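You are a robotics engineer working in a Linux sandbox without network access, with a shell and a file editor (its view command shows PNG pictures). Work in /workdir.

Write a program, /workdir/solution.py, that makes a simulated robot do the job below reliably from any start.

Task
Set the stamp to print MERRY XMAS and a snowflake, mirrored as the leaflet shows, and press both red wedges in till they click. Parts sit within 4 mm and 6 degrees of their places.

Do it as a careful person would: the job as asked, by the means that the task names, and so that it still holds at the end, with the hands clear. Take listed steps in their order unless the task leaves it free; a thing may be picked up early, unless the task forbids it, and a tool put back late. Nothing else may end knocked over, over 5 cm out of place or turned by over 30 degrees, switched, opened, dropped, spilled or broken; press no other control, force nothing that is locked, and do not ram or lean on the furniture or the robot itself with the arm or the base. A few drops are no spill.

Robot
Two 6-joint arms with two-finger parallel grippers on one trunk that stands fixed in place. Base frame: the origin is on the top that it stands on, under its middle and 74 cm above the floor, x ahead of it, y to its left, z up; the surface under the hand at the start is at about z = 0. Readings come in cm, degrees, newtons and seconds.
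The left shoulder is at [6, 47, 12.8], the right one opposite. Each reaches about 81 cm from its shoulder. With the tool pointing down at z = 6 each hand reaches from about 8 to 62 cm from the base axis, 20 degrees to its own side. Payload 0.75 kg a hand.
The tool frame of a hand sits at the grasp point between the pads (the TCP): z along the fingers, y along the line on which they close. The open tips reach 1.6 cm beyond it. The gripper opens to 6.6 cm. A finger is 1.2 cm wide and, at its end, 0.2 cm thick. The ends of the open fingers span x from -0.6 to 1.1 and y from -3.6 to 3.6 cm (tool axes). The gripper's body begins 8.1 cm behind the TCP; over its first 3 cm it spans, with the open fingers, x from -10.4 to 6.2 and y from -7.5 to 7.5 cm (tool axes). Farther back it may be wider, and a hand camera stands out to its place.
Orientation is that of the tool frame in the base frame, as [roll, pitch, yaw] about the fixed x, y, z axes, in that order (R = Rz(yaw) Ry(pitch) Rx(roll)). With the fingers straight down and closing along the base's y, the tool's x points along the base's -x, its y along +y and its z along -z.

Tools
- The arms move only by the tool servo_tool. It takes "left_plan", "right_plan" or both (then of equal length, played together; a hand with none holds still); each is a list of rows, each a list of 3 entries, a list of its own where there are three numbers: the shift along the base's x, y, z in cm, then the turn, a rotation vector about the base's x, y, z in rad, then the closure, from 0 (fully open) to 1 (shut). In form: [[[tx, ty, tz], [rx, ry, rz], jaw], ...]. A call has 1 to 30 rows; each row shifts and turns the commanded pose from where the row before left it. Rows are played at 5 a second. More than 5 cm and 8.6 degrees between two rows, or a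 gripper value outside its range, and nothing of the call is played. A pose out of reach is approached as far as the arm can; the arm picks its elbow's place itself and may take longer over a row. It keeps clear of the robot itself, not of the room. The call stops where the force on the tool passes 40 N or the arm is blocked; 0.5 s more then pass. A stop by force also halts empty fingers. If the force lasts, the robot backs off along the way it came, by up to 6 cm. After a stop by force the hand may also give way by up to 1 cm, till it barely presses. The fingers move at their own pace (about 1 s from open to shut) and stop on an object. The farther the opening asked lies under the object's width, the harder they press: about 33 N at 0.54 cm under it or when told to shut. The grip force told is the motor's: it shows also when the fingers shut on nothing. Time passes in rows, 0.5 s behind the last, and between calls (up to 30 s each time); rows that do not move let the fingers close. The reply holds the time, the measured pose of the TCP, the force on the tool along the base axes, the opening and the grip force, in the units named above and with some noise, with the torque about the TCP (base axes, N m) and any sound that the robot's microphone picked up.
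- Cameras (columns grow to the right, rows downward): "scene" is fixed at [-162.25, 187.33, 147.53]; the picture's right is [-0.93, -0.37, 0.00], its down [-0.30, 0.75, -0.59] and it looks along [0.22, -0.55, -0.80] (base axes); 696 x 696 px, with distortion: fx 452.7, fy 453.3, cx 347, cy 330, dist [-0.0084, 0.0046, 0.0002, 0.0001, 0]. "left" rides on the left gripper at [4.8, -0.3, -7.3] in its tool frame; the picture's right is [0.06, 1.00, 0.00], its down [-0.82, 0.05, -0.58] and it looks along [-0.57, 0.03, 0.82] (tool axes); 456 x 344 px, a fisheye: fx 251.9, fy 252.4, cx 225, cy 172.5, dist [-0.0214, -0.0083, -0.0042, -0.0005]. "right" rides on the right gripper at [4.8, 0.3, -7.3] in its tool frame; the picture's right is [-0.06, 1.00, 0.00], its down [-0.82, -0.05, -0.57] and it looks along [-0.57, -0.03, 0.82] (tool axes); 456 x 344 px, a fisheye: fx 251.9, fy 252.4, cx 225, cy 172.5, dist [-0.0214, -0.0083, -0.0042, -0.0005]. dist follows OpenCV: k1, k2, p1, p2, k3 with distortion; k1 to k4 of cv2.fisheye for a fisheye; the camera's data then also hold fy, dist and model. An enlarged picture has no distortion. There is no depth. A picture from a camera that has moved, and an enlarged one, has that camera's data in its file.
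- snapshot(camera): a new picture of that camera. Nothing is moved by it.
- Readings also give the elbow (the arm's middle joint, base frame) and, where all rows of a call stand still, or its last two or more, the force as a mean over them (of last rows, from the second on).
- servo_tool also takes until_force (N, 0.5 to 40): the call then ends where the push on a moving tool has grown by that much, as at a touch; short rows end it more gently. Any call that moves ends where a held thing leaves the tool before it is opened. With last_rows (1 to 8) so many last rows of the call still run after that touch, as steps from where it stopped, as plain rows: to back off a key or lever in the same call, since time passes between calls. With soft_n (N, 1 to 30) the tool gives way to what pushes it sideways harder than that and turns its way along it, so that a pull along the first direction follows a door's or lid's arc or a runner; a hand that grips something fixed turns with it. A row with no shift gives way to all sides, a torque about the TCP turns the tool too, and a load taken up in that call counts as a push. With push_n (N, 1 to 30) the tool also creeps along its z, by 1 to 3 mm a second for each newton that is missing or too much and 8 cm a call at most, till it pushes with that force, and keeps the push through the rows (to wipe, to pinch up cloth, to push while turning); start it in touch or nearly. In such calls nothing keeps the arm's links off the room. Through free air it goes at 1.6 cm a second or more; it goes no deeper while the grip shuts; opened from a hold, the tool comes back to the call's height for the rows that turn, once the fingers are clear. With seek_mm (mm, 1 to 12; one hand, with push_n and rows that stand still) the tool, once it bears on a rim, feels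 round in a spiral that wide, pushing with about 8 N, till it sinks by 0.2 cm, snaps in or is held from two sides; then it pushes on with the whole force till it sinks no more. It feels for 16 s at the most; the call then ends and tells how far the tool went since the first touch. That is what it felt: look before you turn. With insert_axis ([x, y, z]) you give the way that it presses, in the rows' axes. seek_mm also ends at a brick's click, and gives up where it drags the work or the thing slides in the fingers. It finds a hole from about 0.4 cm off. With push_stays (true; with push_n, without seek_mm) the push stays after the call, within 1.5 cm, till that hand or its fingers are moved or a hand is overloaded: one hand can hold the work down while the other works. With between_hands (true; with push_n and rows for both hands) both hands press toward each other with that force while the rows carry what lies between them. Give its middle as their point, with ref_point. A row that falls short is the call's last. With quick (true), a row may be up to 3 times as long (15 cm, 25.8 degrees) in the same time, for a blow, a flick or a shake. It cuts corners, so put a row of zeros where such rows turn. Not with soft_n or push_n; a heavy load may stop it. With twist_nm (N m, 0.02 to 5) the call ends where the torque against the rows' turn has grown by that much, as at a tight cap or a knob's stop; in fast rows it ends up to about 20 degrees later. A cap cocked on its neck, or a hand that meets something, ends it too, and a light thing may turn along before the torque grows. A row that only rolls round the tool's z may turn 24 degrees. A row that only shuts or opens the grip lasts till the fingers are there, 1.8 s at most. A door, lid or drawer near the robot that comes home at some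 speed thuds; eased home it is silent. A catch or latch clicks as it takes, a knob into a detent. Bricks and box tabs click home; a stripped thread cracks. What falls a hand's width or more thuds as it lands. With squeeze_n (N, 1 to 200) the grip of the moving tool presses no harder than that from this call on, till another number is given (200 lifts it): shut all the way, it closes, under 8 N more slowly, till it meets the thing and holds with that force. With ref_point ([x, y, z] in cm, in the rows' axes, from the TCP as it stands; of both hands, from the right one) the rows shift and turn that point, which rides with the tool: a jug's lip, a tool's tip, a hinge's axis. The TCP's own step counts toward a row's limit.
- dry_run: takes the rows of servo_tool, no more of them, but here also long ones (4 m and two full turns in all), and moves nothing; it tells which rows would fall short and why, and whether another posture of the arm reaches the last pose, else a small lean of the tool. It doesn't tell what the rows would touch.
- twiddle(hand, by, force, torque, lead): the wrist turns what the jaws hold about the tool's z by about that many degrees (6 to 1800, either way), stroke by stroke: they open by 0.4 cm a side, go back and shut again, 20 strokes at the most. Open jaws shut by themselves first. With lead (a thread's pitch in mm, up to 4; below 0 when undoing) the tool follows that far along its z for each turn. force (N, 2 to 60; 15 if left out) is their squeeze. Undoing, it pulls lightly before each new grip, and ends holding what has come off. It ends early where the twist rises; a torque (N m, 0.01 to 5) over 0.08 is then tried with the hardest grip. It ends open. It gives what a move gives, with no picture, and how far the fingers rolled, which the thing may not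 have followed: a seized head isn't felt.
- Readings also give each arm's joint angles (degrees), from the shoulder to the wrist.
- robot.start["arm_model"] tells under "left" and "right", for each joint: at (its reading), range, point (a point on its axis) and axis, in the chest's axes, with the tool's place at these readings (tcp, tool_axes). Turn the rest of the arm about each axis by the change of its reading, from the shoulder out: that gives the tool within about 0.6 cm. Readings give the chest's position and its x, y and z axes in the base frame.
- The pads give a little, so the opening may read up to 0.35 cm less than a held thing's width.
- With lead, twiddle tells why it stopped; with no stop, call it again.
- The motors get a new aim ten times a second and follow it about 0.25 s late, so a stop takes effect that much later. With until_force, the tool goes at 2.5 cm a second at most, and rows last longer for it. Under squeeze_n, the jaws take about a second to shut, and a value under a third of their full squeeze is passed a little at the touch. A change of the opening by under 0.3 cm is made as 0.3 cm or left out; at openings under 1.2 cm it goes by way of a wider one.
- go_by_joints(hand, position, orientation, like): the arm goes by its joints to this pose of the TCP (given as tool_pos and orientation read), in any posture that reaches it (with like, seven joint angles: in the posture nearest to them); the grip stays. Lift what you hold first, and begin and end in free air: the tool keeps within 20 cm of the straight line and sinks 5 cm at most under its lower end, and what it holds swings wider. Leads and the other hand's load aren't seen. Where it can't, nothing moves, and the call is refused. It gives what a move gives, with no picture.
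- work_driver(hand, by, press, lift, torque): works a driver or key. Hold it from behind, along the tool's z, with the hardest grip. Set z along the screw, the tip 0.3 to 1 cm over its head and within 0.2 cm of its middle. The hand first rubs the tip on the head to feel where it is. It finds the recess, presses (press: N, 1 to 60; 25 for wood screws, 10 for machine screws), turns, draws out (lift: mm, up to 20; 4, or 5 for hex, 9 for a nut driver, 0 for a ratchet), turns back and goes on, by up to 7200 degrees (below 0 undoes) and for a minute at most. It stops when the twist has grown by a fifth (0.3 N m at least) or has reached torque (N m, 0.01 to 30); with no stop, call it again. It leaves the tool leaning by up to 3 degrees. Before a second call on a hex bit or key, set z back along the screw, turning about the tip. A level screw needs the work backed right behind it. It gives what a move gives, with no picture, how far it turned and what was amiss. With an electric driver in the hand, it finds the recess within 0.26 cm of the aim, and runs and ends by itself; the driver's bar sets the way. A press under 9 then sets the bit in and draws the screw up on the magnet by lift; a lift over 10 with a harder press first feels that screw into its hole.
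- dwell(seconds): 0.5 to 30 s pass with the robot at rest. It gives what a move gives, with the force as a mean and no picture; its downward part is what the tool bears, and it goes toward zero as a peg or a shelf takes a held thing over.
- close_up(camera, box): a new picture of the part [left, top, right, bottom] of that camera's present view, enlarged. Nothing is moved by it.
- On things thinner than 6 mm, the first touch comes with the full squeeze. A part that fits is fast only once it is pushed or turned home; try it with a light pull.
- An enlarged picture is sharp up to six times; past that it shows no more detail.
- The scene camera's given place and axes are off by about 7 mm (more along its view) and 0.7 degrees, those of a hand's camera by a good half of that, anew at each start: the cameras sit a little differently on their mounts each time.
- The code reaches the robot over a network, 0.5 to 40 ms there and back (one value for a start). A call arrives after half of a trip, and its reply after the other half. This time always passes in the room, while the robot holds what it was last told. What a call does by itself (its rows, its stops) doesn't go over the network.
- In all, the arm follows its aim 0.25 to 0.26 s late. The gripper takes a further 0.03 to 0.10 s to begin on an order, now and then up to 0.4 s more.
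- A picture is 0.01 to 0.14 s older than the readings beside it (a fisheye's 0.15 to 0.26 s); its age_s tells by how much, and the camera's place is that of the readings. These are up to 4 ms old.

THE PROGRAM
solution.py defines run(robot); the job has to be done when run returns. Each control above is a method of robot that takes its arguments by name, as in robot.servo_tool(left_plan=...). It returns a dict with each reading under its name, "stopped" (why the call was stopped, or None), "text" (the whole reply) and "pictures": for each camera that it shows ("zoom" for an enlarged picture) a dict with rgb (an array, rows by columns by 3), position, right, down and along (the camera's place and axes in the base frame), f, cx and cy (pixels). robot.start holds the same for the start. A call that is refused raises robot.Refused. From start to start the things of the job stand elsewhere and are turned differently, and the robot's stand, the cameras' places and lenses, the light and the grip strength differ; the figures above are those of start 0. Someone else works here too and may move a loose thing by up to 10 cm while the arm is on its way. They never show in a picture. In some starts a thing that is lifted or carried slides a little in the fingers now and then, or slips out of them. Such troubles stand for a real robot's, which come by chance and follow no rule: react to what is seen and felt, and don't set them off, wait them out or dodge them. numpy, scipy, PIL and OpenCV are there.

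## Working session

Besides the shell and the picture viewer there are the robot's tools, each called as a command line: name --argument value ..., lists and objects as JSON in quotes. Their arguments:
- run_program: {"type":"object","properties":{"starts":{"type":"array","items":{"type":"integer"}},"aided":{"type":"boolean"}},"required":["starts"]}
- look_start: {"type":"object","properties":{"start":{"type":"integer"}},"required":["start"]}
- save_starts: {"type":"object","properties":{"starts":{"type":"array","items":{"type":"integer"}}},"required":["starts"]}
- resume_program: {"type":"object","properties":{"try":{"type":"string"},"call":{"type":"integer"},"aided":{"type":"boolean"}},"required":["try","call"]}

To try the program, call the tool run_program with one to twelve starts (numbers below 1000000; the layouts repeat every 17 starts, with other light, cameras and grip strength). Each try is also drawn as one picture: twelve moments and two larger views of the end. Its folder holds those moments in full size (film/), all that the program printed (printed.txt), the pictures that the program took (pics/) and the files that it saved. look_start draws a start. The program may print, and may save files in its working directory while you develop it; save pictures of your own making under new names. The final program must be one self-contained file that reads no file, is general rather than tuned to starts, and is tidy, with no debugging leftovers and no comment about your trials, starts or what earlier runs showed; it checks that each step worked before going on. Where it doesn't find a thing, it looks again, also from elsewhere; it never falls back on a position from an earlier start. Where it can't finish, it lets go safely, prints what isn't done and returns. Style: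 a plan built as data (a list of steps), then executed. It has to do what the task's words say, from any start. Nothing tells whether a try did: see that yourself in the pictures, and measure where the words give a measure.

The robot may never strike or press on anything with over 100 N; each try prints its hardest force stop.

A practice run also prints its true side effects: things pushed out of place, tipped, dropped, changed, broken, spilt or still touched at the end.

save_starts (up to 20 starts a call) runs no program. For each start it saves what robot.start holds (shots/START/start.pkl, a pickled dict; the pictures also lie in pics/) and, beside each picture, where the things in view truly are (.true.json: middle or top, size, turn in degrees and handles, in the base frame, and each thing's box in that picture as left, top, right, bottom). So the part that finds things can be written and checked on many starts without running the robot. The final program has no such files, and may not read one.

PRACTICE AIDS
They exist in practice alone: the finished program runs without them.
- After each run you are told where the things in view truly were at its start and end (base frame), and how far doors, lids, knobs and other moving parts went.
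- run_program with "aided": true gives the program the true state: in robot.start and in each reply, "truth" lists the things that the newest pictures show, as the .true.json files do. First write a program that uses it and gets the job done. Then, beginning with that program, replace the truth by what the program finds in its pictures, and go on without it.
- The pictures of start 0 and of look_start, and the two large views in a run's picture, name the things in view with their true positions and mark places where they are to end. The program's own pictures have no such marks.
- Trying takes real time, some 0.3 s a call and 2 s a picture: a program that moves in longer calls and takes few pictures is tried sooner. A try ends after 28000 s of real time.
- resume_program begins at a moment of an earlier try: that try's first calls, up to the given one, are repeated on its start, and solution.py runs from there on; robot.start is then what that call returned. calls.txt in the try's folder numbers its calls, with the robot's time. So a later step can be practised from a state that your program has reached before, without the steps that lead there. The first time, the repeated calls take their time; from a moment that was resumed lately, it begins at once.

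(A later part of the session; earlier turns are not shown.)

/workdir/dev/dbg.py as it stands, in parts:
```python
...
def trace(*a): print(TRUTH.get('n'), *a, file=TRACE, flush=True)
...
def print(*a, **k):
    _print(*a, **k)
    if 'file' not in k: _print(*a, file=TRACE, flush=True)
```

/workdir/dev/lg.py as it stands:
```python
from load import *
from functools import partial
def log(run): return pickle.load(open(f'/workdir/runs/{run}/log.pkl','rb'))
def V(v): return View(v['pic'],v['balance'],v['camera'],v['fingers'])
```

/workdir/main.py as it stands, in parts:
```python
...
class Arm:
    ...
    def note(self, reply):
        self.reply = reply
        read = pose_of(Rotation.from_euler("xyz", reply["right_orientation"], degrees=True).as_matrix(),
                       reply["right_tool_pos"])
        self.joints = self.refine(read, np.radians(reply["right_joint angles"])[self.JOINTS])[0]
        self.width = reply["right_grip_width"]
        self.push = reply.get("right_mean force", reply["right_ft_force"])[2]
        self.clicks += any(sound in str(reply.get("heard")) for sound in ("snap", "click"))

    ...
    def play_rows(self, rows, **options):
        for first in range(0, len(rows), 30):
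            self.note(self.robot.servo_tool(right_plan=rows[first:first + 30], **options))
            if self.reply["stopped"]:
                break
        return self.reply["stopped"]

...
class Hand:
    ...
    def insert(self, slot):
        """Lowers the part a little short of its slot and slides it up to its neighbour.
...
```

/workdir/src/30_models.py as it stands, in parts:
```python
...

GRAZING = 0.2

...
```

```bash
cd /workdir && sed -i 's/^GRAZING = 0.2/GRAZING = 0.17/' src/30_models.py && python3 - <<'E'
import sys,re; sys.path.insert(0,'dev')
from lg import *
for r in ('020_start4','020_start5','020_start6','020_start7'):
    L=log(r); C={c[0]:c for c in L['calls']}
    T=open(f'runs/{r}/trace.txt').read().split('\n')
    for i,l in enumerate(T):
        if 'caught' in l:
            n=int(l.split()[0]); ats=[x for x in T[:i] if ' at [' in x][-2:]
            n0=int(ats[0].split()[0])
            print(r[4:],n,re.sub(' +',' ',ats[0][ats[0].index('['):ats[0].index('F')]),'->',re.sub(' +',' ',ats[1][ats[1].index('['):ats[1].index('F')]),[C[k][3]['right_mean force'][2] for k in range(n0+1,n) if C[k][1]=='servo_tool'])
E
```

```text
start4 197 [1.95 2.09 1.85] [-0.2 -0.2 0. ]  -> [1.93 2.2 1.4 ] [ 0.3 -0.4 0.5]  [7.19, 4.2, 0.73]
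start4 212 [2.12 2.09 1.8 ] [-0. -0.9 -0.1]  -> [2.07 2.16 1.41] [ 0.2 -0.9 -0.1]  [7.47, 7.92, 4.11, 0.45]
start4 226 [1.93 2.33 1.91] [ 0.4 -0.7 -0.2]  -> [2.01 2.18 1.36] [ 0.2 -0.8 -0.1]  [7.82, 5.41, 0.72]
start4 234 [2.01 2.19 1.78] [-0.1 0.1 -0.1]  -> [1.7 2.2 1.27] [-0.1 0.8 -0.5]  [1.13]
start4 444 [ 1.95 -2.25 1.84] [-0.3 0. 0.1]  -> [ 1.97 -2.23 1.25] [0.4 0.3 0.1]  [2.13]
start4 451 [ 1.82 -2.14 1.88] [-0.2 0.3 0.2]  -> [ 1.95 -2.15 1.41] [-0.1 0.3 0.3]  [6.93, 3.53]
start5 139 [1.96 2.23 1.68] [-0. 0.3 -0.1]  -> [2.03 2.3 1.48] [ 0.3 0.3 -0.5]  [4.87, 2.52]
start5 428 [ 0.5 -2.17 1.64] [-0.1 -0.1 -0.1]  -> [ 0.33 -2.16 1.33] [ 0.2 0.4 -0.3]  [5.03, 1.91]
start5 432 [ 0.39 -2.24 1.61] [-0.1 0.2 -0.2]  -> [ 0.47 -2.23 1.29] [ 0.1 0.2 -0.1]  [1.44]
start5 436 [ 0.37 -2.21 1.66] [-0.6 0.4 -0.1]  -> [ 0.31 -2.06 1.44] [ 0.1 0.7 -0.3]  [2.29]
start5 442 [ 0.38 -2.27 1.87] [-0.2 0.6 -0.3]  -> [ 0.4 -2.25 1.4 ] [ 0.3 0.8 -0.3]  [2.72]
start5 643 [-4.01 2.25 1.92] [ 0.3 -0.1 0.3]  -> [-4.04 2.23 1.26] [0.5 0.1 0.2]  [1.33]
start5 649 [-3.96 2.17 1.84] [-0.3 -0.2 0.4]  -> [-4. 2.45 1.41] [0.9 0. 0.3]  [3.21]
start5 661 [-3.95 2.01 1.86] [ 0. 0.1 -0.1]  -> [-3.97 2.13 1.28] [ 0.5 0.4 -0.3]  [4.75, 4.27, 1.44]
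start6 149 [2.04 2.29 1.73] [ 0.6 -0.1 0.3]  -> [1.87 2.21 1.26] [0.6 0.2 0.4]  [1.42]
start6 447 [-2.91 -2.23 1.89] [-0.1 0.1 -0.5]  -> [-3.02 -2.23 1.4 ] [-0.1 0.9 0.4]  [1.59]
start6 453 [-2.66 -2.18 1.74] [ 0.1 -0.1 0.5]  -> [-2.66 -2.19 1.28] [-0. 0.3 -0. ]  [1.67]
start6 459 [-2.72 -2.18 1.9 ] [ 0.1 -0.1 -0.1]  -> [-2.82 -2.2 1.47] [ 0.1 0.3 -0.1]  [1.68]
start6 471 [-2.73 -2.27 1.76] [-0.1 -0. -0.3]  -> [-2.69 -2.25 1.37] [-0. 0.4 0.1]  [1.25]
start7 255 [-2.89 2.23 1.71] [0.1 0.7 0.2]  -> [-2.86 2.1 1.35] [-0.2 0.6 -0. ]  [18.09, 12.26, 3.51]
start7 300 [ 3.53 -2.25 1.79] [-0.2 0.2 -0. ]  -> [ 3.54 -2.19 1.31] [-0.2 0.3 0. ]  [15.1, 10.79, 1.83]
start7 305 [ 3.57 -2.18 1.84] [ 0.2 0.3 -0.1]  -> [ 3.65 -2.24 1.38] [-0.4 -0. 0. ]  [6.83, 2.95]
start7 356 [ 1.99 -2.16 1.74] [ 0.7 -0.3 -0.2]  -> [ 2.01 -2.23 1.4 ] [-0. -0.4 -0.2]  [19.23, 13.48, 3.59]
start7 362 [ 1.91 -2.14 1.6 ] [ 0.3 -0.2 -0. ]  -> [ 1.92 -2.18 1.39] [ 0.3 -0.5 -0.3]  [10.79, 5.12, 0.62]
```

```bash
cd /workdir; wc -l src/*.py; cat src/00_head.py src/10_math.py src/40_arm.py src/50_room.py
```

```text
   26 src/00_head.py
   69 src/10_math.py
  173 src/20_view.py
  141 src/30_models.py
  147 src/35_find.py
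  259 src/40_arm.py
   86 src/50_room.py
  205 src/60_scout.py
  145 src/65_grips.py
  190 src/70_hand.py
  169 src/80_job.py
 1610 total
"""Sets a stamp to print MERRY XMAS and a snowflake, and locks both rows with the red wedges."""
import itertools
from collections import Counter, namedtuple
from copy import copy
from functools import partial

import cv2
import numpy as np
from numpy.lib.stride_tricks import sliding_window_view
from scipy.ndimage import gaussian_filter1d
from scipy.optimize import least_squares
from scipy.signal import detrend
from scipy.spatial import ConvexHull
from scipy.spatial.transform import Rotation

BLOCK_SIZE, BODY_SIZE = (1.58, 1.98, 2.5), (1.58, 1.98, 2.25)
BODY_TOP, PAD_TOP, FACE_HEIGHT, PAD_HALF = 2.2, 2.28, 2.4, (0.74, 0.945)
WEDGE_SIZE = (1.4, 2.0, 2.0)
HOLDER_SIZE, HOLDER_TOP, FLOOR = (11.8, 8.6, 1.6), 1.6, 0.6
ROW_Y = (2.2, -2.2)
WEDGE = "wedge"
LINES = ("MERRY", "XMAS*")          # as the holder's rows print them; * is the snowflake
SIGNS = [sign for line in LINES for sign in (*line, WEDGE)]
FIRST_X, WEDGE_X = 3.95, -3.99      # where along a row its first block and its wedge sit


# ---------------------------------------------------------------- poses

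inv = np.linalg.inv
norm = np.linalg.norm


def pose_of(rotation=np.eye(3), position=(0, 0, 0)):
    pose = np.eye(4)
    pose[:3, :3], pose[:3, 3] = rotation, position
    return pose


def shift(x, y, z):
    return pose_of(position=(x, y, z))


def turn(axis, degrees):
    return pose_of(Rotation.from_euler(axis, degrees, degrees=True).as_matrix())


def small_move(step):
    """The pose given by a shift and a rotation vector."""
    return pose_of(Rotation.from_rotvec(step[3:]).as_matrix(), step[:3])


def move_of(pose):
    """The inverse of small_move."""
    return np.r_[pose[:3, 3], Rotation.from_matrix(pose[:3, :3]).as_rotvec()]


def gap_between(pose, goal):
    """Shift and rotation vector, in the outer frame's axes, from pose to goal."""
    return np.r_[goal[:3, 3] - pose[:3, 3], Rotation.from_matrix(goal[:3, :3] @ pose[:3, :3].T).as_rotvec()]


def apply(pose, points):
    return np.asarray(points, float) @ pose[:3, :3].T + pose[:3, 3]


def from_axes(axes, position):
    """A pose from three roughly orthonormal axes."""
    left, _, right = np.linalg.svd(np.array(axes, float).T)
    return pose_of(left @ right, position)


def unit(vectors):
    return vectors / (norm(vectors, axis=-1, keepdims=True) + 1e-12)


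def yaw_of(pose):
    return np.degrees(np.arctan2(pose[1, 0], pose[0, 0]))


def tilt_of(pose):
    return np.degrees(np.arccos(np.clip(pose[2, 2], -1, 1)))


def on_table(x, y, yaw):
    return shift(x, y, 0) @ turn("z", yaw)


def levelled(pose):
    return on_table(pose[0, 3], pose[1, 3], yaw_of(pose))


def wrapped(degrees, period=360):
    return (degrees + period / 2) % period - period / 2


# ---------------------------------------------------------------- the arm

# The corners of a finger, with a little to spare, in the tool's axes and from the face of its pad.
FINGER = np.array([(x, y, z) for z, xs, ys in ((1.7, (-0.25, 1.05), (0, 0.35)), (-4, (-1.15, 2.5), (0, 2.8)))
                   for x in xs for y in ys])


class Trouble(Exception):
    """Something did not work; the step that met it looks again and retries."""


def hand_down(yaw, lean=0.0):
    """Fingers down, the camera on the side opposite to the heading yaw; lean tips the wrist towards the heading."""
    return turn("z", yaw) @ turn("y", 180 + lean)


class Arm:
    """The right arm. Poses given and told are true poses: the readings corrected by the calibration."""

    JOINTS = [0, 1, 3, 4, 5, 6]
    PLAY = np.radians([0.24, 0.38, 0.4, 0, 0.07, 0.28])     # how far, at least, friction keeps each joint behind its aim
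    STIFFNESS = np.degrees([310, 310, 380, 200, 200, 100])  # N cm per rad
    TOUCH, BEARING, HARDEST = 5, 12, 33                     # N
    OPEN = 6.6
    REST = 3        # still rows after a move, so that the next picture shows the arm at rest

    def __init__(self, robot):
        self.robot = robot
        model, chest = robot.start["arm_model"]["right"], np.array(robot.start["chest position"])
        self.zero = np.radians(model["at"])[self.JOINTS]
        self.limits = np.radians(model["range"])[self.JOINTS]
        self.axes = unit(np.array(model["axis"])[self.JOINTS])
        self.points = np.array(model["point"])[self.JOINTS] + chest
        self.home = from_axes(model["tool_axes"], np.array(model["tcp"]) + chest)
        self.offsets, self.play, self.closure, self.clicks = np.zeros(6), np.zeros(6), 0.0, 0
        self.note(robot.start)
        picture = robot.start["pictures"]["right"]
        self.lens, self.balance = Lens(picture), table_balance(picture)
        camera = from_axes([picture[axis] for axis in ("right", "down", "along")], picture["position"])
        self.given_mount = self.mount = inv(self.forward(self.joints)) @ camera

    def note(self, reply):
        self.reply = reply
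        read = pose_of(Rotation.from_euler("xyz", reply["right_orientation"], degrees=True).as_matrix(),
                       reply["right_tool_pos"])
        self.joints = self.refine(read, np.radians(reply["right_joint angles"])[self.JOINTS])[0]
        self.width = reply["right_grip_width"]
        self.push = reply.get("right_mean force", reply["right_ft_force"])[2]
        self.clicks += any(sound in str(reply.get("heard")) for sound in ("snap", "click"))

    @property
    def pose(self):
        return self.forward(self.joints + self.offsets)

    @property
    def camera(self):
        return self.pose @ self.mount

    @property
    def holds(self):
        return bool(self.closure == 1 and self.width > 1)

    def bearing(self, point):
        """The direction (degrees) from the shoulder to a point."""
        return np.degrees(np.arctan2(point[1] - self.points[1, 1], point[0] - self.points[1, 0]))

    def chain(self, joints):
        """The tool's pose and its Jacobian."""
        pose, axes, points = np.eye(4), [], []
        turns = Rotation.from_rotvec(self.axes * (joints - self.zero)[:, None]).as_matrix()
        for axis, point, rotation in zip(self.axes, self.points, turns):
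            axes.append(pose[:3, :3] @ axis)
            points.append(apply(pose, point))
            pose = pose @ pose_of(rotation, point - rotation @ point)
        pose = pose @ self.home
        return pose, np.vstack([np.cross(axes, pose[:3, 3] - np.array(points)).T, np.transpose(axes)])

    def forward(self, joints):
        return self.chain(joints)[0]

    def refine(self, goal, joints):
        for _ in range(25):
            pose, jacobian = self.chain(joints)
            step = np.linalg.lstsq(jacobian, gap_between(pose, goal), rcond=None)[0]
            joints = joints + step / max(1, abs(step).max() / 0.5)
            if abs(step).max() < 1e-5:
                return joints, True
        return joints, False

    def solve(self, goal, margin=6):
        """The joint readings at which the tool is truly at goal, or None where that is not well within reach."""
        wrist = apply(goal, (0, 0, -20)) - self.points[1]
        if norm(wrist) > 59.8 - 0.1 * margin:
            return None
        bearing = np.arctan2(wrist[1], wrist[0])
        roll = np.radians(wrapped(np.degrees(bearing - np.arctan2(goal[1, 1], goal[0, 1])) + 90))
        joints, solved = self.refine(goal, np.array([bearing, 0.3, 1.6, 0, 1.2, roll]))
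        joints = np.radians(wrapped(np.degrees(joints - self.offsets)))
        room = np.minimum(joints - self.limits[:, 0], self.limits[:, 1] - joints)
        return joints if solved and room.min() > np.radians(margin) and joints[4] > 0.19 + 0.01 * margin else None

    def line(self, start, end, step=3.0):
        """Poses along a straight line between two postures, with the hand turning the way the joints allow."""
        first, last = self.forward(start), self.forward(end)
        count = int(max(norm(last[:3, 3] - first[:3, 3]) / step, abs(end - start).max() / 0.13,
                        norm(gap_between(first, last)[3:]) / 0.11)) + 1
        while True:
            poses = [pose_of(self.forward(start + (end - start) * share)[:3, :3],
                             first[:3, 3] + (last[:3, 3] - first[:3, 3]) * share)
                     for share in np.linspace(0, 1, count + 1)]
            if all(norm(gap_between(a, b)[3:]) < 0.14 for a, b in zip(poses, poses[1:])):
                return poses
            count += 1 + count // 5

    def rows(self, poses):
        gaps = [gap_between(a, b) for a, b in zip(poses, poses[1:])]
        return [[gap[:3].tolist(), gap[3:].tolist(), self.closure] for gap in gaps]

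    def play_rows(self, rows, **options):
        for first in range(0, len(rows), 30):
            self.note(self.robot.servo_tool(right_plan=rows[first:first + 30], **options))
            if self.reply["stopped"]:
                break
        return self.reply["stopped"]

    def drive(self, goal, step=3.0):
        """One straight move towards goal; the aim first crosses each joint's play, which in the shoulder grows with reach."""
        start, wanted = self.joints, self.aim_for(goal) - self.joints
        moving, way = abs(wanted) > np.radians(0.03), np.sign(wanted)
        play = self.PLAY * [1, np.interp(start[2], (1.0, 2.4), (1.9, 1.0)), 1, 1, 1, 1]
        lead = np.where(moving, way * play, self.play)
        poses = [self.forward(start + self.play)] + self.line(start + lead, start + lead + wanted * moving, step)
        if self.play_rows(self.rows(poses + poses[-1:] * self.REST)):
            self.play = np.zeros(6)
            raise Trouble("the arm was stopped")
        went = way * (self.joints - start)
        stuck = moving & (went < np.minimum(0.3 * abs(wanted), np.radians(0.12)))
        overshoot = np.clip(went - abs(wanted), 0, 2 * play) * (moving & (abs(wanted) < np.radians(4)))
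        self.play = np.where(stuck, 0.6 * lead, lead - 0.7 * way * overshoot)

    def aim_for(self, goal):
        """Joint readings for goal. A small sideways step is left to the wrist, whose joints do not stick."""
        target = self.solve(goal, margin=1)
        if target is None:
            raise Trouble("a pose is out of reach")
        pose, jacobian = self.chain(self.joints + self.offsets)
        gap, wanted = gap_between(pose, goal), target - self.joints
        for held in ([0, 1, 2], [0]):
            step = wanted.copy()
            step[held] = 0
            step[3:5] += np.linalg.lstsq(jacobian[:3, 3:5], gap[:3] - jacobian[:3] @ step, rcond=None)[0]
            step[5] += jacobian[3:, 5] @ (gap[3:] - jacobian[3:] @ step)
            left = gap - jacobian @ step
            if norm(left[:3]) < 0.06 and norm(left[3:]) < 0.014 and abs(wanted[held]).max() < 0.012:
                step[5] *= abs(step[5]) > 0.008
                return self.joints + step
        return target

    def move(self, goal, within=0.3, step=3.0, rounds=4):
        """Goes straight to goal and trims until the tool is that close, as far as the rounds allow."""
        for _ in range(rounds):
            self.drive(goal, step)
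            if self.push > self.BEARING:
                raise Trouble("the hand bears on something")
            gap = gap_between(self.pose, goal)
            if norm(gap[:3]) < within and norm(gap[3:]) < 0.02 + 0.05 * within:
                return
            if norm(gap[:3]) > 3:
                raise Trouble("the arm fell short")

    def nudge(self, height):
        self.play_rows(self.rows([np.eye(4)] + [shift(0, 0, height)] * (1 + self.REST)))

    def touch(self, depth):
        """Goes straight down in small steps until the tool bears on something, which has to be within that depth."""
        lowest = self.pose[2, 3] - depth
        for _ in range(20):
            if self.push > self.TOUCH:
                return
            if self.pose[2, 3] < lowest:
                break
            self.nudge(-0.15)
            trace("   touch", self.reply["right_mean force"], round(self.pose[2, 3] - lowest - depth, 2))  # DEBUG
        raise Trouble("the hand meets nothing")

    def ease(self):
        """Raises the aim until the tool no longer bears on anything."""
        for _ in range(20):
            if self.push < self.TOUCH - 1:
                return
            self.nudge(0.2)

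    def press(self):
        """Pushes straight down, ever harder, until something clicks or the push is at its limit; then lets up."""
        aim, clicks, start = self.joints + self.play, self.clicks, self.pose
        step = -2.5 * self.chain(self.joints)[1][2] / self.STIFFNESS
        aims = [self.forward(aim)]
        while (self.clicks == clicks and self.push < self.HARDEST and len(aims) < 20
               and norm(gap_between(start, self.pose)[:3]) < 1):
            aims.append(self.forward(aim + len(aims) * step))
            if self.play_rows(self.rows(aims[-2:] + aims[-1:] * self.REST)):
                return
            trace("   press", self.reply["right_mean force"], gap_between(start, self.pose)[:3], self.clicks)  # DEBUG
        self.play_rows(self.rows(aims[::-1] + aims[:1] * self.REST))

    def allows(self, postures):
        """Whether the robot's own check lets the arm go through these postures in straight lines."""
        poses = [self.forward(self.joints)]
        for start, end in zip([self.joints] + postures[:-1], postures):
            line = self.line(start, end, 6.0)
            poses += line[:0:-5][::-1]
        return "every row is in reach" in self.robot.dry_run(right_plan=self.rows(poses)[:30])["text"]

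    def grip(self, opening, squeeze=200):
        self.closure = float(np.clip(1 - opening / self.OPEN, 0, 1))
        self.play_rows(self.rows([np.eye(4)] * 4), squeeze_n=squeeze)

    def release(self, spare):
        """Lessens the squeeze before the fingers open; a sudden release can flick a light part over."""
        for squeeze in (8, 2) * self.holds:
            self.grip(0, squeeze)
        self.grip(self.width + spare, 2)

    def view_of(self, picture):
        fingers = [apply(self.pose, (FINGER + [0, self.width / 2, 0]) * [1, side, 1]) for side in (1, -1)]
        return View(picture, self.balance, self.camera, fingers)

    def zoom(self, point, radius):
        """An enlarged picture of what lies within that radius of a point."""
        point = apply(inv(self.camera), point)
        half = np.clip(self.lens.f * np.arctan(radius / norm(point)), 36, 150)
        centre = np.clip(self.lens.project(point), half, self.lens.size - half)
        reply = self.robot.close_up(camera="right", box=np.r_[centre - half, centre + half].tolist())
        return self.view_of(reply["pictures"]["zoom"])

    def snapshot(self):
        return self.view_of(self.robot.snapshot(camera="right")["pictures"]["right"])

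    def calibrate(self, sightings):
        """Fits joint offsets and the camera's mount to sightings of one thing that stands on the table.

        A sighting holds the joint readings and the thing's pose in the camera's frame. Returns how far off (cm) each is.
        """
        def gaps(values):
            mount, thing = self.given_mount @ small_move(values[6:12]), on_table(*values[12:])
            return np.array([gap_between(self.forward(joints + values[:6]) @ mount @ seen, thing)
                             for joints, seen in sightings])

        def residuals(values):
            return np.r_[(gaps(values) / np.r_[[0.06] * 3, [0.003] * 3]).ravel(),
                         values[:6] / 0.04, values[6:9] / 0.4, values[9:12] / 0.008]

        first = self.forward(sightings[0][0] + self.offsets) @ self.mount @ sightings[0][1]
        guess = np.r_[self.offsets, move_of(inv(self.given_mount) @ self.mount), first[:2, 3], yaw_of(first)]
        values = least_squares(residuals, guess, loss="soft_l1", f_scale=2.5, x_scale="jac").x
        self.offsets, self.mount = values[:6], self.given_mount @ small_move(values[6:12])
        return norm(gaps(values)[:, :3], axis=1)


# ---------------------------------------------------------------- moving about

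def distance_to_box(points, pose, size):
    beyond = abs(apply(inv(pose), points) - [0, 0, size[2] / 2]) - np.array(size) / 2
    return norm(np.maximum(beyond, 0), axis=-1)


class Mover:
    """Chooses poses and routes that keep the hand's body off the table, the things on it and the robot."""

    BODY = np.array([(x, side * y, z) for side in (1, -1) for x, y, z in
                     [(-10.4, 2.5, -9), (-10.4, 2.5, -16), (-7, 2.5, -8.1), (6.2, 2.2, -7.3), (6.2, 2.2, -11),
                      (2, 7.5, -8.1), (-2, 7.5, -8.1), (2, 7.5, -12), (-2, 7.5, -12), (3, 4, -20), (-3, 4, -20)]])
    POSTS = [(0, 0, 6.0, 9), (0, 0, 3.5, 200), (6, -47, 8, 16)]     # the robot's own: x, y, radius, height
    LEAFLET_SLOPE = 0.5
    HUB = (27, -30, 14)

    def __init__(self, arm):
        self.arm, self.leaflet, self.margin = arm, None, 3.4
        self.boxes = list           # gives (pose, size) of the things on the table

    def is_clear(self, pose, spare=0.0):
        body, margin = apply(pose, self.BODY), self.margin + spare
        for x, y, radius, height in self.POSTS:
            if np.any((norm(body[:, :2] - (x, y), axis=1) < radius + margin) & (body[:, 2] < height + margin)):
                return False
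        low = body[body[:, 2] < 4.9 + spare]
        if len(low) and (low[:, 2].min() < 0.7 + spare or low[:, 1].max() > -7.4 - spare
                         or any(distance_to_box(low, *box).min() < 2 + spare for box in self.boxes())):
            return False
        if self.leaflet is None:
            return True
        ahead, _, height = apply(inv(self.leaflet), body).T
        return bool(np.all(ahead < self.LEAFLET_SLOPE * height - margin))

    def admits(self, *poses, spare=0.6):
        """Whether the poses are clear and in reach, with some room to spare for what is only planned."""
        return (all(self.is_clear(pose, spare) for pose in poses)
                and all(self.arm.solve(pose, 1.5 + 7.5 * spare) is not None for pose in poses))

    def leg_is_clear(self, start, end):
        offsets = self.arm.offsets
        return all(self.is_clear(pose) and self.arm.solve(pose, margin=0) is not None
                   for pose in self.arm.line(start + offsets, end + offsets)[1:-1])

    def hubs_from(self, posture):
        hubs = [self.arm.solve(shift(*self.HUB) @ hand_down(heading)) for heading in range(0, 360, 30)]
        hubs = sorted((hub for hub in hubs if hub is not None), key=lambda hub: abs(hub[5] - posture[5]))
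        return itertools.islice((hub for hub in hubs if self.leg_is_clear(posture, hub)), 2)

    def routes(self, goal):
        start, end = self.arm.joints, self.arm.solve(goal, margin=1)
        if end is None:
            return
        if self.leg_is_clear(start, end):
            yield [end]
        for first, last in itertools.product(self.hubs_from(start), self.hubs_from(end)):
            yield [first, last, end]

    def go(self, goal, within=0.6):
        """Takes the hand through free air to goal. Tells whether there was a way."""
        for route in self.routes(goal):
            if self.arm.allows(route):
                for posture in route[:-1]:
                    self.arm.move(self.arm.forward(posture + self.arm.offsets), within=3)
                self.arm.move(goal, within)
                return True
        return False

    def viewpoint(self, point, distance, heading, lean):
        """The pose from which the camera sees a point past the fingers."""
        sight = np.radians(9 if self.arm.holds else 18)
        seen_at = self.arm.mount[:3, 3] + distance * np.array([-np.sin(sight), 0, np.cos(sight)])
        return shift(*point) @ hand_down(heading, lean) @ shift(*-seen_at)

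    def look_at(self, point, distance, heading=None, lean=18):
        """Goes to the admitted viewpoint that is nearest to this heading and lean. Tells whether there was one."""
        if self.arm.closure and not self.arm.holds:
            self.arm.grip(Arm.OPEN)
        bearing = self.arm.bearing(point) if heading is None else heading
        choices = sorted(itertools.product(range(-180, 180, 30), range(-30, 43, 6)),
                         key=lambda choice: abs(choice[0]) / 6 + abs(choice[1] - lean))
        poses = (self.viewpoint(point, distance, bearing + by, tip) for by, tip in choices)
        return any(self.go(pose, within=2) for pose in itertools.islice(filter(self.admits, poses), 12))
```

```bash
cd /workdir; cat src/70_hand.py src/80_job.py
```

```text
# ---------------------------------------------------------------- taking and setting down

class Hand:
    """Takes, carries and sets parts, by sight. The grip is the tool's pose in the held part's frame."""

    IN_HAND = (0.25, 0.1, 0.2, 0.02, 0.08, 0.02)     # slack of a fit: a part between the pads
    FIRM = (0.03, 0.03, 0.02, 0.005, 0.005, 0.005)   # slack of a fit: a part that has stayed put between them

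    def __init__(self, arm, mover, scout):
        self.arm, self.mover, self.scout = arm, mover, scout
        self.part, self.grip = None, None

    def go(self, goal):
        if not self.mover.go(goal):
            raise Trouble("there is no clear way")

    def rise(self):
        poses = [raised(self.arm.pose, by) for by in np.linspace(CARRY, 0, 5)]
        self.arm.move(next((pose for pose in poses if self.arm.solve(pose, 1) is not None), poses[0]), within=1)

    def let_go(self, spare):
        self.arm.ease()
        self.arm.release(spare)
        self.part = None

    def relocate(self, part):
        view = self.arm.zoom(part.centre, 3)

        def fit_from(x, y, by):
            guess = shift(*part.centre + (x, y, 0)) @ turn("z", by) @ shift(*-part.centre) @ part.pose
            return fit_pose(view, guess, part.edges, level_slack(guess), (0.25, *FINE), self.scout.holder_solids())

        fit = fit_from(0, 0, 0)
        if fit.support < 0.7:
            fit = best_fit(itertools.starmap(fit_from, itertools.product((-0.4, 0, 0.4), (-0.4, 0, 0.4), (-12, 0, 12))))
        trace("  loc", round(fit.support, 2), fit.found, gap_between(part.pose, fit.pose)[:3])  # DEBUG
        if fit.support < 0.58:
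            raise Trouble("a part is not where it was")
        part.pose = fit.pose

    def take(self, part, grip):
        self.go(raised(part.pose @ grip, CARRY))
        self.arm.grip(width_in(grip, part) + SPARE)
        self.relocate(part)
        for height, within in ((1.7, 0.15), (0, 0.1)):
            self.arm.move(raised(part.pose @ grip, height), within, rounds=5)
            self.relocate(part)
        self.arm.grip(0)
        trace("  grip", self.arm.width, self.arm.reply["right_grasp_force"], gap_between(self.arm.pose, part.pose @ grip)[:3])  # DEBUG
        if abs(self.arm.width + 0.1 - width_in(grip, part)) > 0.25:
            raise Trouble("the fingers missed a part")
        self.part, self.grip = part, pinched(inv(part.pose) @ self.arm.pose, part)
        self.scout.loose.remove(part)
        self.rise()
        self.look_at_part()

    def find_held(self, view, solids=()):
        """Finds how the part lies between the pads now; it may have slid or swung."""
        def fit_from(slide):
            return fit_pose(view, self.arm.pose @ slide @ inv(self.grip), self.part.edges, self.IN_HAND, (0.25, *FINE), solids)

        if not self.arm.holds:
            raise Trouble("a part has slipped out")
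        fit = fit_from(np.eye(4))
        if fit.support < 0.7:
            fit = best_fit(fit_from(shift(*PINCH + (x, 0, z)) @ turn("y", swing) @ shift(*-PINCH))
                           for x in (-0.4, 0, 0.4) for z in (0, 0.4, 0.8) for swing in (-30, -15, 0, 15, 30))
            trace("  slid?", round(fit.support, 2), fit.found)  # DEBUG
        change = move_of(self.grip @ inv(self.arm.pose) @ fit.pose)  # DEBUG
        trace("  held", round(fit.support, 2), fit.found, "ch", change[:3], np.degrees(change[3:]).round(1))  # DEBUG
        if fit.support < 0.55 or fit.found < 20:
            raise Trouble("a part has slid in the fingers")
        self.part.pose, self.grip = fit.pose, inv(fit.pose) @ self.arm.pose

    def check_held(self, view, solids):
        """Keeps the known grip as long as the picture bears it out."""
        self.part.pose, top = self.arm.pose @ inv(self.grip), (0, 0, self.part.size[2])
        sunk = apply(inv(self.scout.holder), self.part.pose[:3, 3])[2] < HOLDER_TOP + 0.12
        if self.part.sign == WEDGE and sunk and self.arm.holds:     # too little of it shows
            return
        fit = fit_pose(view, self.part.pose, self.part.edges, self.FIRM, FINE, solids)
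        trace("  firm", round(fit.support, 2), fit.found, round(norm(apply(fit.pose, top) - apply(self.part.pose, top)), 3))  # DEBUG
        if fit.support < 0.55 or norm(apply(fit.pose, top) - apply(self.part.pose, top)) > 0.06:
            self.find_held(view, solids)

    def look_at_part(self):
        self.find_held(self.arm.zoom(apply(self.arm.pose, PINCH), 3), self.scout.holder_solids())

    def set_down(self, pose):
        self.go(raised(pose @ self.grip, CARRY))
        for height in (1.5, 0.5):
            self.look_at_part()
            self.arm.move(raised(pose @ self.grip, height), 0.25, rounds=2)
        self.arm.touch(1.3)
        self.part.pose, self.part.known_top = pose, False
        self.scout.loose.append(self.part)
        self.let_go(SPARE)
        self.rise()

    def look_at_holder(self):
        """The held part's pose in the holder's frame."""
        view = self.arm.zoom(apply(self.arm.pose, (2.4, 0, 2.5)), 5)
        self.check_held(view, self.scout.holder_solids())
        self.scout.refit_holder(view, [self.part.corners(0.15)])
        place = inv(self.scout.holder) @ self.part.pose
        trace("        at", place[:3, 3], np.degrees(move_of(place)[3:]).round(1), "F", self.arm.reply["right_mean force"])  # DEBUG
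        return place

    def step_to(self, place):
        """One move of the held part towards a pose in the holder's frame. Gives the pose that it is then seen at."""
        self.arm.drive(self.scout.holder @ place @ self.grip)
        self.arm.ease()
        return self.look_at_holder()

    def bring(self, place, within):
        for _ in range(5):
            gap = gap_between(self.step_to(place), place)
            if np.all(abs(gap[:3]) < within) and norm(gap[3:]) < 0.03:
                return
        if np.any(abs(gap[:3]) > np.array(within) + 0.25):
            raise Trouble("a part does not go where it should")

    def enter(self, place, leeway):
        """Lowers the part into the groove. Where it catches on the rim, it is lined up anew, against its drift."""
        aim = place
        for _ in range(7):
            self.bring(raised(aim, 1.2), (leeway, 0.05, 0.2))
            gap = gap_between(self.step_to(raised(aim, 0.4)), raised(place, 0.4))
            if gap[2] > -0.25:
                return
            trace("  caught", gap[:3])  # DEBUG
            aim = shift(0.5 * gap[0], 0.5 * gap[1], 0) @ aim
        raise Trouble("a part does not go into the groove")

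    def insert(self, slot):
        """Lowers the part a little short of its slot and slides it up to its neighbour.

        A block slides in the groove. A wedge has no room for that: it slides above the groove and is pressed in.
        """
        short, clicks = shift(-0.4, 0, 0) @ slot, self.arm.clicks
        self.go(self.scout.holder @ raised(short, CARRY - FLOOR) @ self.grip)
        self.look_at_part()
        self.look_at_holder()
        self.bring(raised(short, 2.9), (0.15, 0.15, 0.4))
        self.bring(raised(short, 1.45), (0.2, 0.15, 0.3))
        if self.part.sign == WEDGE:
            self.enter(slot, 0.08)
            self.arm.touch(0.9)
            if self.arm.clicks == clicks:
                self.arm.press()
        else:
            self.enter(short, 0.2)
            self.bring(shift(0.03, 0, 0.1) @ slot, (0.17, 0.15, 0.2))
        part, self.part.pose = self.part, slot
        self.let_go(0.8)
        self.rise()
        view = self.arm.zoom(apply(self.scout.holder @ slot, (0, 0, 1)), 6)
        self.scout.refit_holder(view, [apply(self.scout.holder, part.corners(0.12))])
        if not self.scout.is_seated(view, part) and part.sign != WEDGE:
            raise Trouble("a part does not sit in its place")
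        self.scout.placed.append(part)

    def press(self, pose):
        """Presses with the shut fingers from this pose in the holder's frame."""
        self.go(self.scout.holder @ raised(pose, 3))
        self.arm.grip(0)
        for height in (0.8, 0):
            self.scout.refit_holder(self.arm.zoom(apply(self.scout.holder, (-3, 0, HOLDER_TOP)), 6))
            self.arm.move(self.scout.holder @ raised(pose, height), within=0.12)
        self.arm.touch(1)
        self.arm.press()
        self.rise()

    def shift_holder(self, grip, goal):
        """Takes the empty holder by the rib between its grooves and lifts it over to goal."""
        self.go(self.scout.holder @ raised(grip, CARRY))
        self.arm.grip(3.7)
        for height in (1.7, 0):
            self.scout.refit_holder(self.arm.zoom(self.scout.holder[:3, 3], 7))
            self.arm.move(self.scout.holder @ raised(grip, height), within=0.15)
        self.arm.grip(0)
        if not self.arm.holds:
            raise Trouble("the fingers missed the holder")
        for pose, height in ((self.scout.holder, 1.3), (goal, 1.3), (goal, 0.5)):
            self.arm.move(raised(pose @ grip, height), step=0.6)
        self.arm.touch(1.3)
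        self.let_go(SPARE)
        self.rise()


# ---------------------------------------------------------------- the job

class Job:
    """The steps of the plan. Each checks its result, and raises Trouble where it is not as it should be."""

    def __init__(self, robot):
        self.robot, self.arm = robot, Arm(robot)
        self.mover = Mover(self.arm)
        self.scout = Scout(self.arm, self.mover)
        self.grips, self.hand = Grips(self.mover, self.scout), Hand(self.arm, self.mover, self.scout)
        self.mover.leaflet = find_leaflet(self.arm.view_of(robot.start["pictures"]["right"]))
        self.calibrated = self.surveyed = False
        self.home, self.clicked = None, set()

    def make_room(self):
        rows = int(np.ceil((42 - self.arm.reply["left_tool_pos"][1]) / 3))
        if rows > 3:
            self.arm.note(self.robot.servo_tool(left_plan=[[[0, 3, 0.3], [0, 0, 0], 0]] * rows))
        if self.arm.reply["left_tool_pos"][1] < 30:
            raise Trouble("the left hand is in the way")

    def get_bearings(self):
        self.scout.search_holder(LOOSE)
        self.scout.calibrate()
        for y in (-25, -40, -10):
            leaflet = find_leaflet(self.arm.snapshot()) if self.mover.look_at((42, y, 0), 30, 0, 6) else None
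            if leaflet is not None:
                self.mover.leaflet, self.mover.margin, self.calibrated = leaflet, 0.6, True
                self.home = self.scout.holder
                return
        raise Trouble("the leaflet is nowhere to be seen")

    def take_stock(self):
        if not self.surveyed:
            self.scout.survey([self.hand.part] if self.hand.part else [])
            self.surveyed = True

    def free_holder(self):
        """Shifts the holder by a few centimetres where the hand has too little room over it."""
        self.take_stock()
        for _ in range(2):
            choice = self.grips.for_shifting(self.home)
            if choice is None:
                return
            trace("shift", choice[1][:2, 3] - self.scout.holder[:2, 3], yaw_of(choice[1]) - yaw_of(self.scout.holder))  # DEBUG
            self.hand.shift_holder(*choice)
            self.scout.search_holder(LEVEL)

    def fetch(self, sign, slot):
        """Takes a part for the slot, or else turns or moves it to where it can be taken for it."""
        self.take_stock()
        parts = [part for part in self.scout.loose if part.sign in (sign, None)]
        if not parts:
            raise Trouble("the part is nowhere to be seen")
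        part = min(parts, key=lambda part: (part.sign is None, tilt_of(part.pose) > 20, norm(part.centre - Mover.HUB)))
        self.scout.examine(part)
        trace(sign, part.sign, part.centre, round(tilt_of(part.pose)))  # DEBUG
        if part.sign not in (sign, None):
            return
        if part.known_top and tilt_of(part.pose) < 20:
            grips = self.grips.slot_grips(slot, self.scout.holder)
            choice = self.grips.first_serving(grips, part)
            if choice:
                part.pose = choice[0]
                self.hand.take(part, choice[1])
                return
            choice = grips and self.grips.for_moving(part, partial(self.grips.first_serving, grips))
        else:
            choice = self.grips.for_turning(part) or self.grips.for_moving(part, self.grips.for_turning)
        if not choice:
            raise Trouble("there is no way to take the part")
        trace("  move to", choice[1][:3, 3], round(tilt_of(choice[1])))  # DEBUG
        self.hand.take(part, choice[0])
        self.hand.set_down(choice[1])

    def put_aside(self):
        self.take_stock()
        self.hand.look_at_part()
        pose = self.grips.for_resting(self.hand.part, self.hand.grip)
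        if pose is None:
            raise Trouble("there is no free place")
        self.hand.set_down(pose)

    def set_part(self, sign, row, x):
        slot = shift(x, ROW_Y[row], FLOOR)
        for _ in range(12):
            if self.hand.part is None:
                self.fetch(sign, slot)
            elif self.hand.part.sign == sign and self.grips.fits_slot(self.hand.grip, slot, self.scout.holder, 0):
                clicks = self.arm.clicks
                self.hand.insert(slot)
                self.clicked |= {row} if self.arm.clicks > clicks else set()
                return
            else:
                self.put_aside()
        raise Trouble("the part cannot be brought into a good grip")

    def lock(self, row, x):
        if row not in self.clicked:
            pose, clicks = self.grips.for_pressing(shift(x, ROW_Y[row], FLOOR)), self.arm.clicks
            if pose is not None:
                self.hand.press(pose)
            if self.arm.clicks == clicks:
                raise Trouble("the wedge does not click")
            self.clicked.add(row)

    def inspect(self):
        centre = apply(self.scout.holder, (0, 0, HOLDER_TOP))
        if not self.mover.look_at(centre, 28):
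            raise Trouble("there is no clear way")
        view = self.arm.zoom(centre, 7.5)
        self.scout.refit_holder(view)
        if not all([self.scout.is_seated(view, part) or part.sign == WEDGE for part in self.scout.placed]):
            raise Trouble("not every part sits in its place")

    def recover(self):
        """Gets the hand clear, and forgets what may have changed."""
        self.arm.ease()
        if self.hand.part is None or not self.arm.holds:
            self.hand.let_go(SPARE)
        if self.arm.pose[2, 3] < 6.3:
            self.hand.rise()
        self.surveyed = False
        if self.calibrated:
            self.scout.search_holder(LEVEL)

    def withdraw(self):
        if self.hand.part is not None:
            self.put_aside()
        self.hand.go(shift(*Mover.HUB) @ hand_down(0))


Step = namedtuple("Step", "what action arguments")

PLAN = [
    Step("moving the left hand aside", Job.make_room, ()),
    Step("finding the holder and the leaflet", Job.get_bearings, ()),
    Step("finding the parts", Job.take_stock, ()),
    Step("making room over the holder", Job.free_holder, ()),
    *(Step(f"setting {sign} in row {row + 1}", Job.set_part, (sign, row, FIRST_X - BLOCK_SIZE[0] * column))
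      for row, line in enumerate(LINES) for column, sign in enumerate(line)),
    *(step for row in range(len(LINES)) for step in (
        Step(f"setting the wedge in row {row + 1}", Job.set_part, (WEDGE, row, WEDGE_X)),
        Step(f"pressing the wedge in row {row + 1} till it clicks", Job.lock, (row, WEDGE_X)))),
    Step("checking the stamp", Job.inspect, ()),
]
LEAVING = Step("taking the hand away", Job.withdraw, ())


def attempt(job, step, tries=5):
    for number in range(tries):
        try:
            if number:
                job.recover()
            step.action(job, *step.arguments)
            return True
        except (Trouble, job.robot.Refused) as trouble:
            print(f"While {step.what}: {trouble}.")
            print("   at call", TRUTH.get("n"))  # DEBUG
    return False


def run(robot):
    job, left = Job(robot), list(PLAN)
    while left and attempt(job, left[0]):
        left.pop(0)
    if not attempt(job, LEAVING):
        left.append(LEAVING)
    print("Not done: " + "; ".join(step.what for step in left) + "." if left else "The stamp is set and locked.")
```

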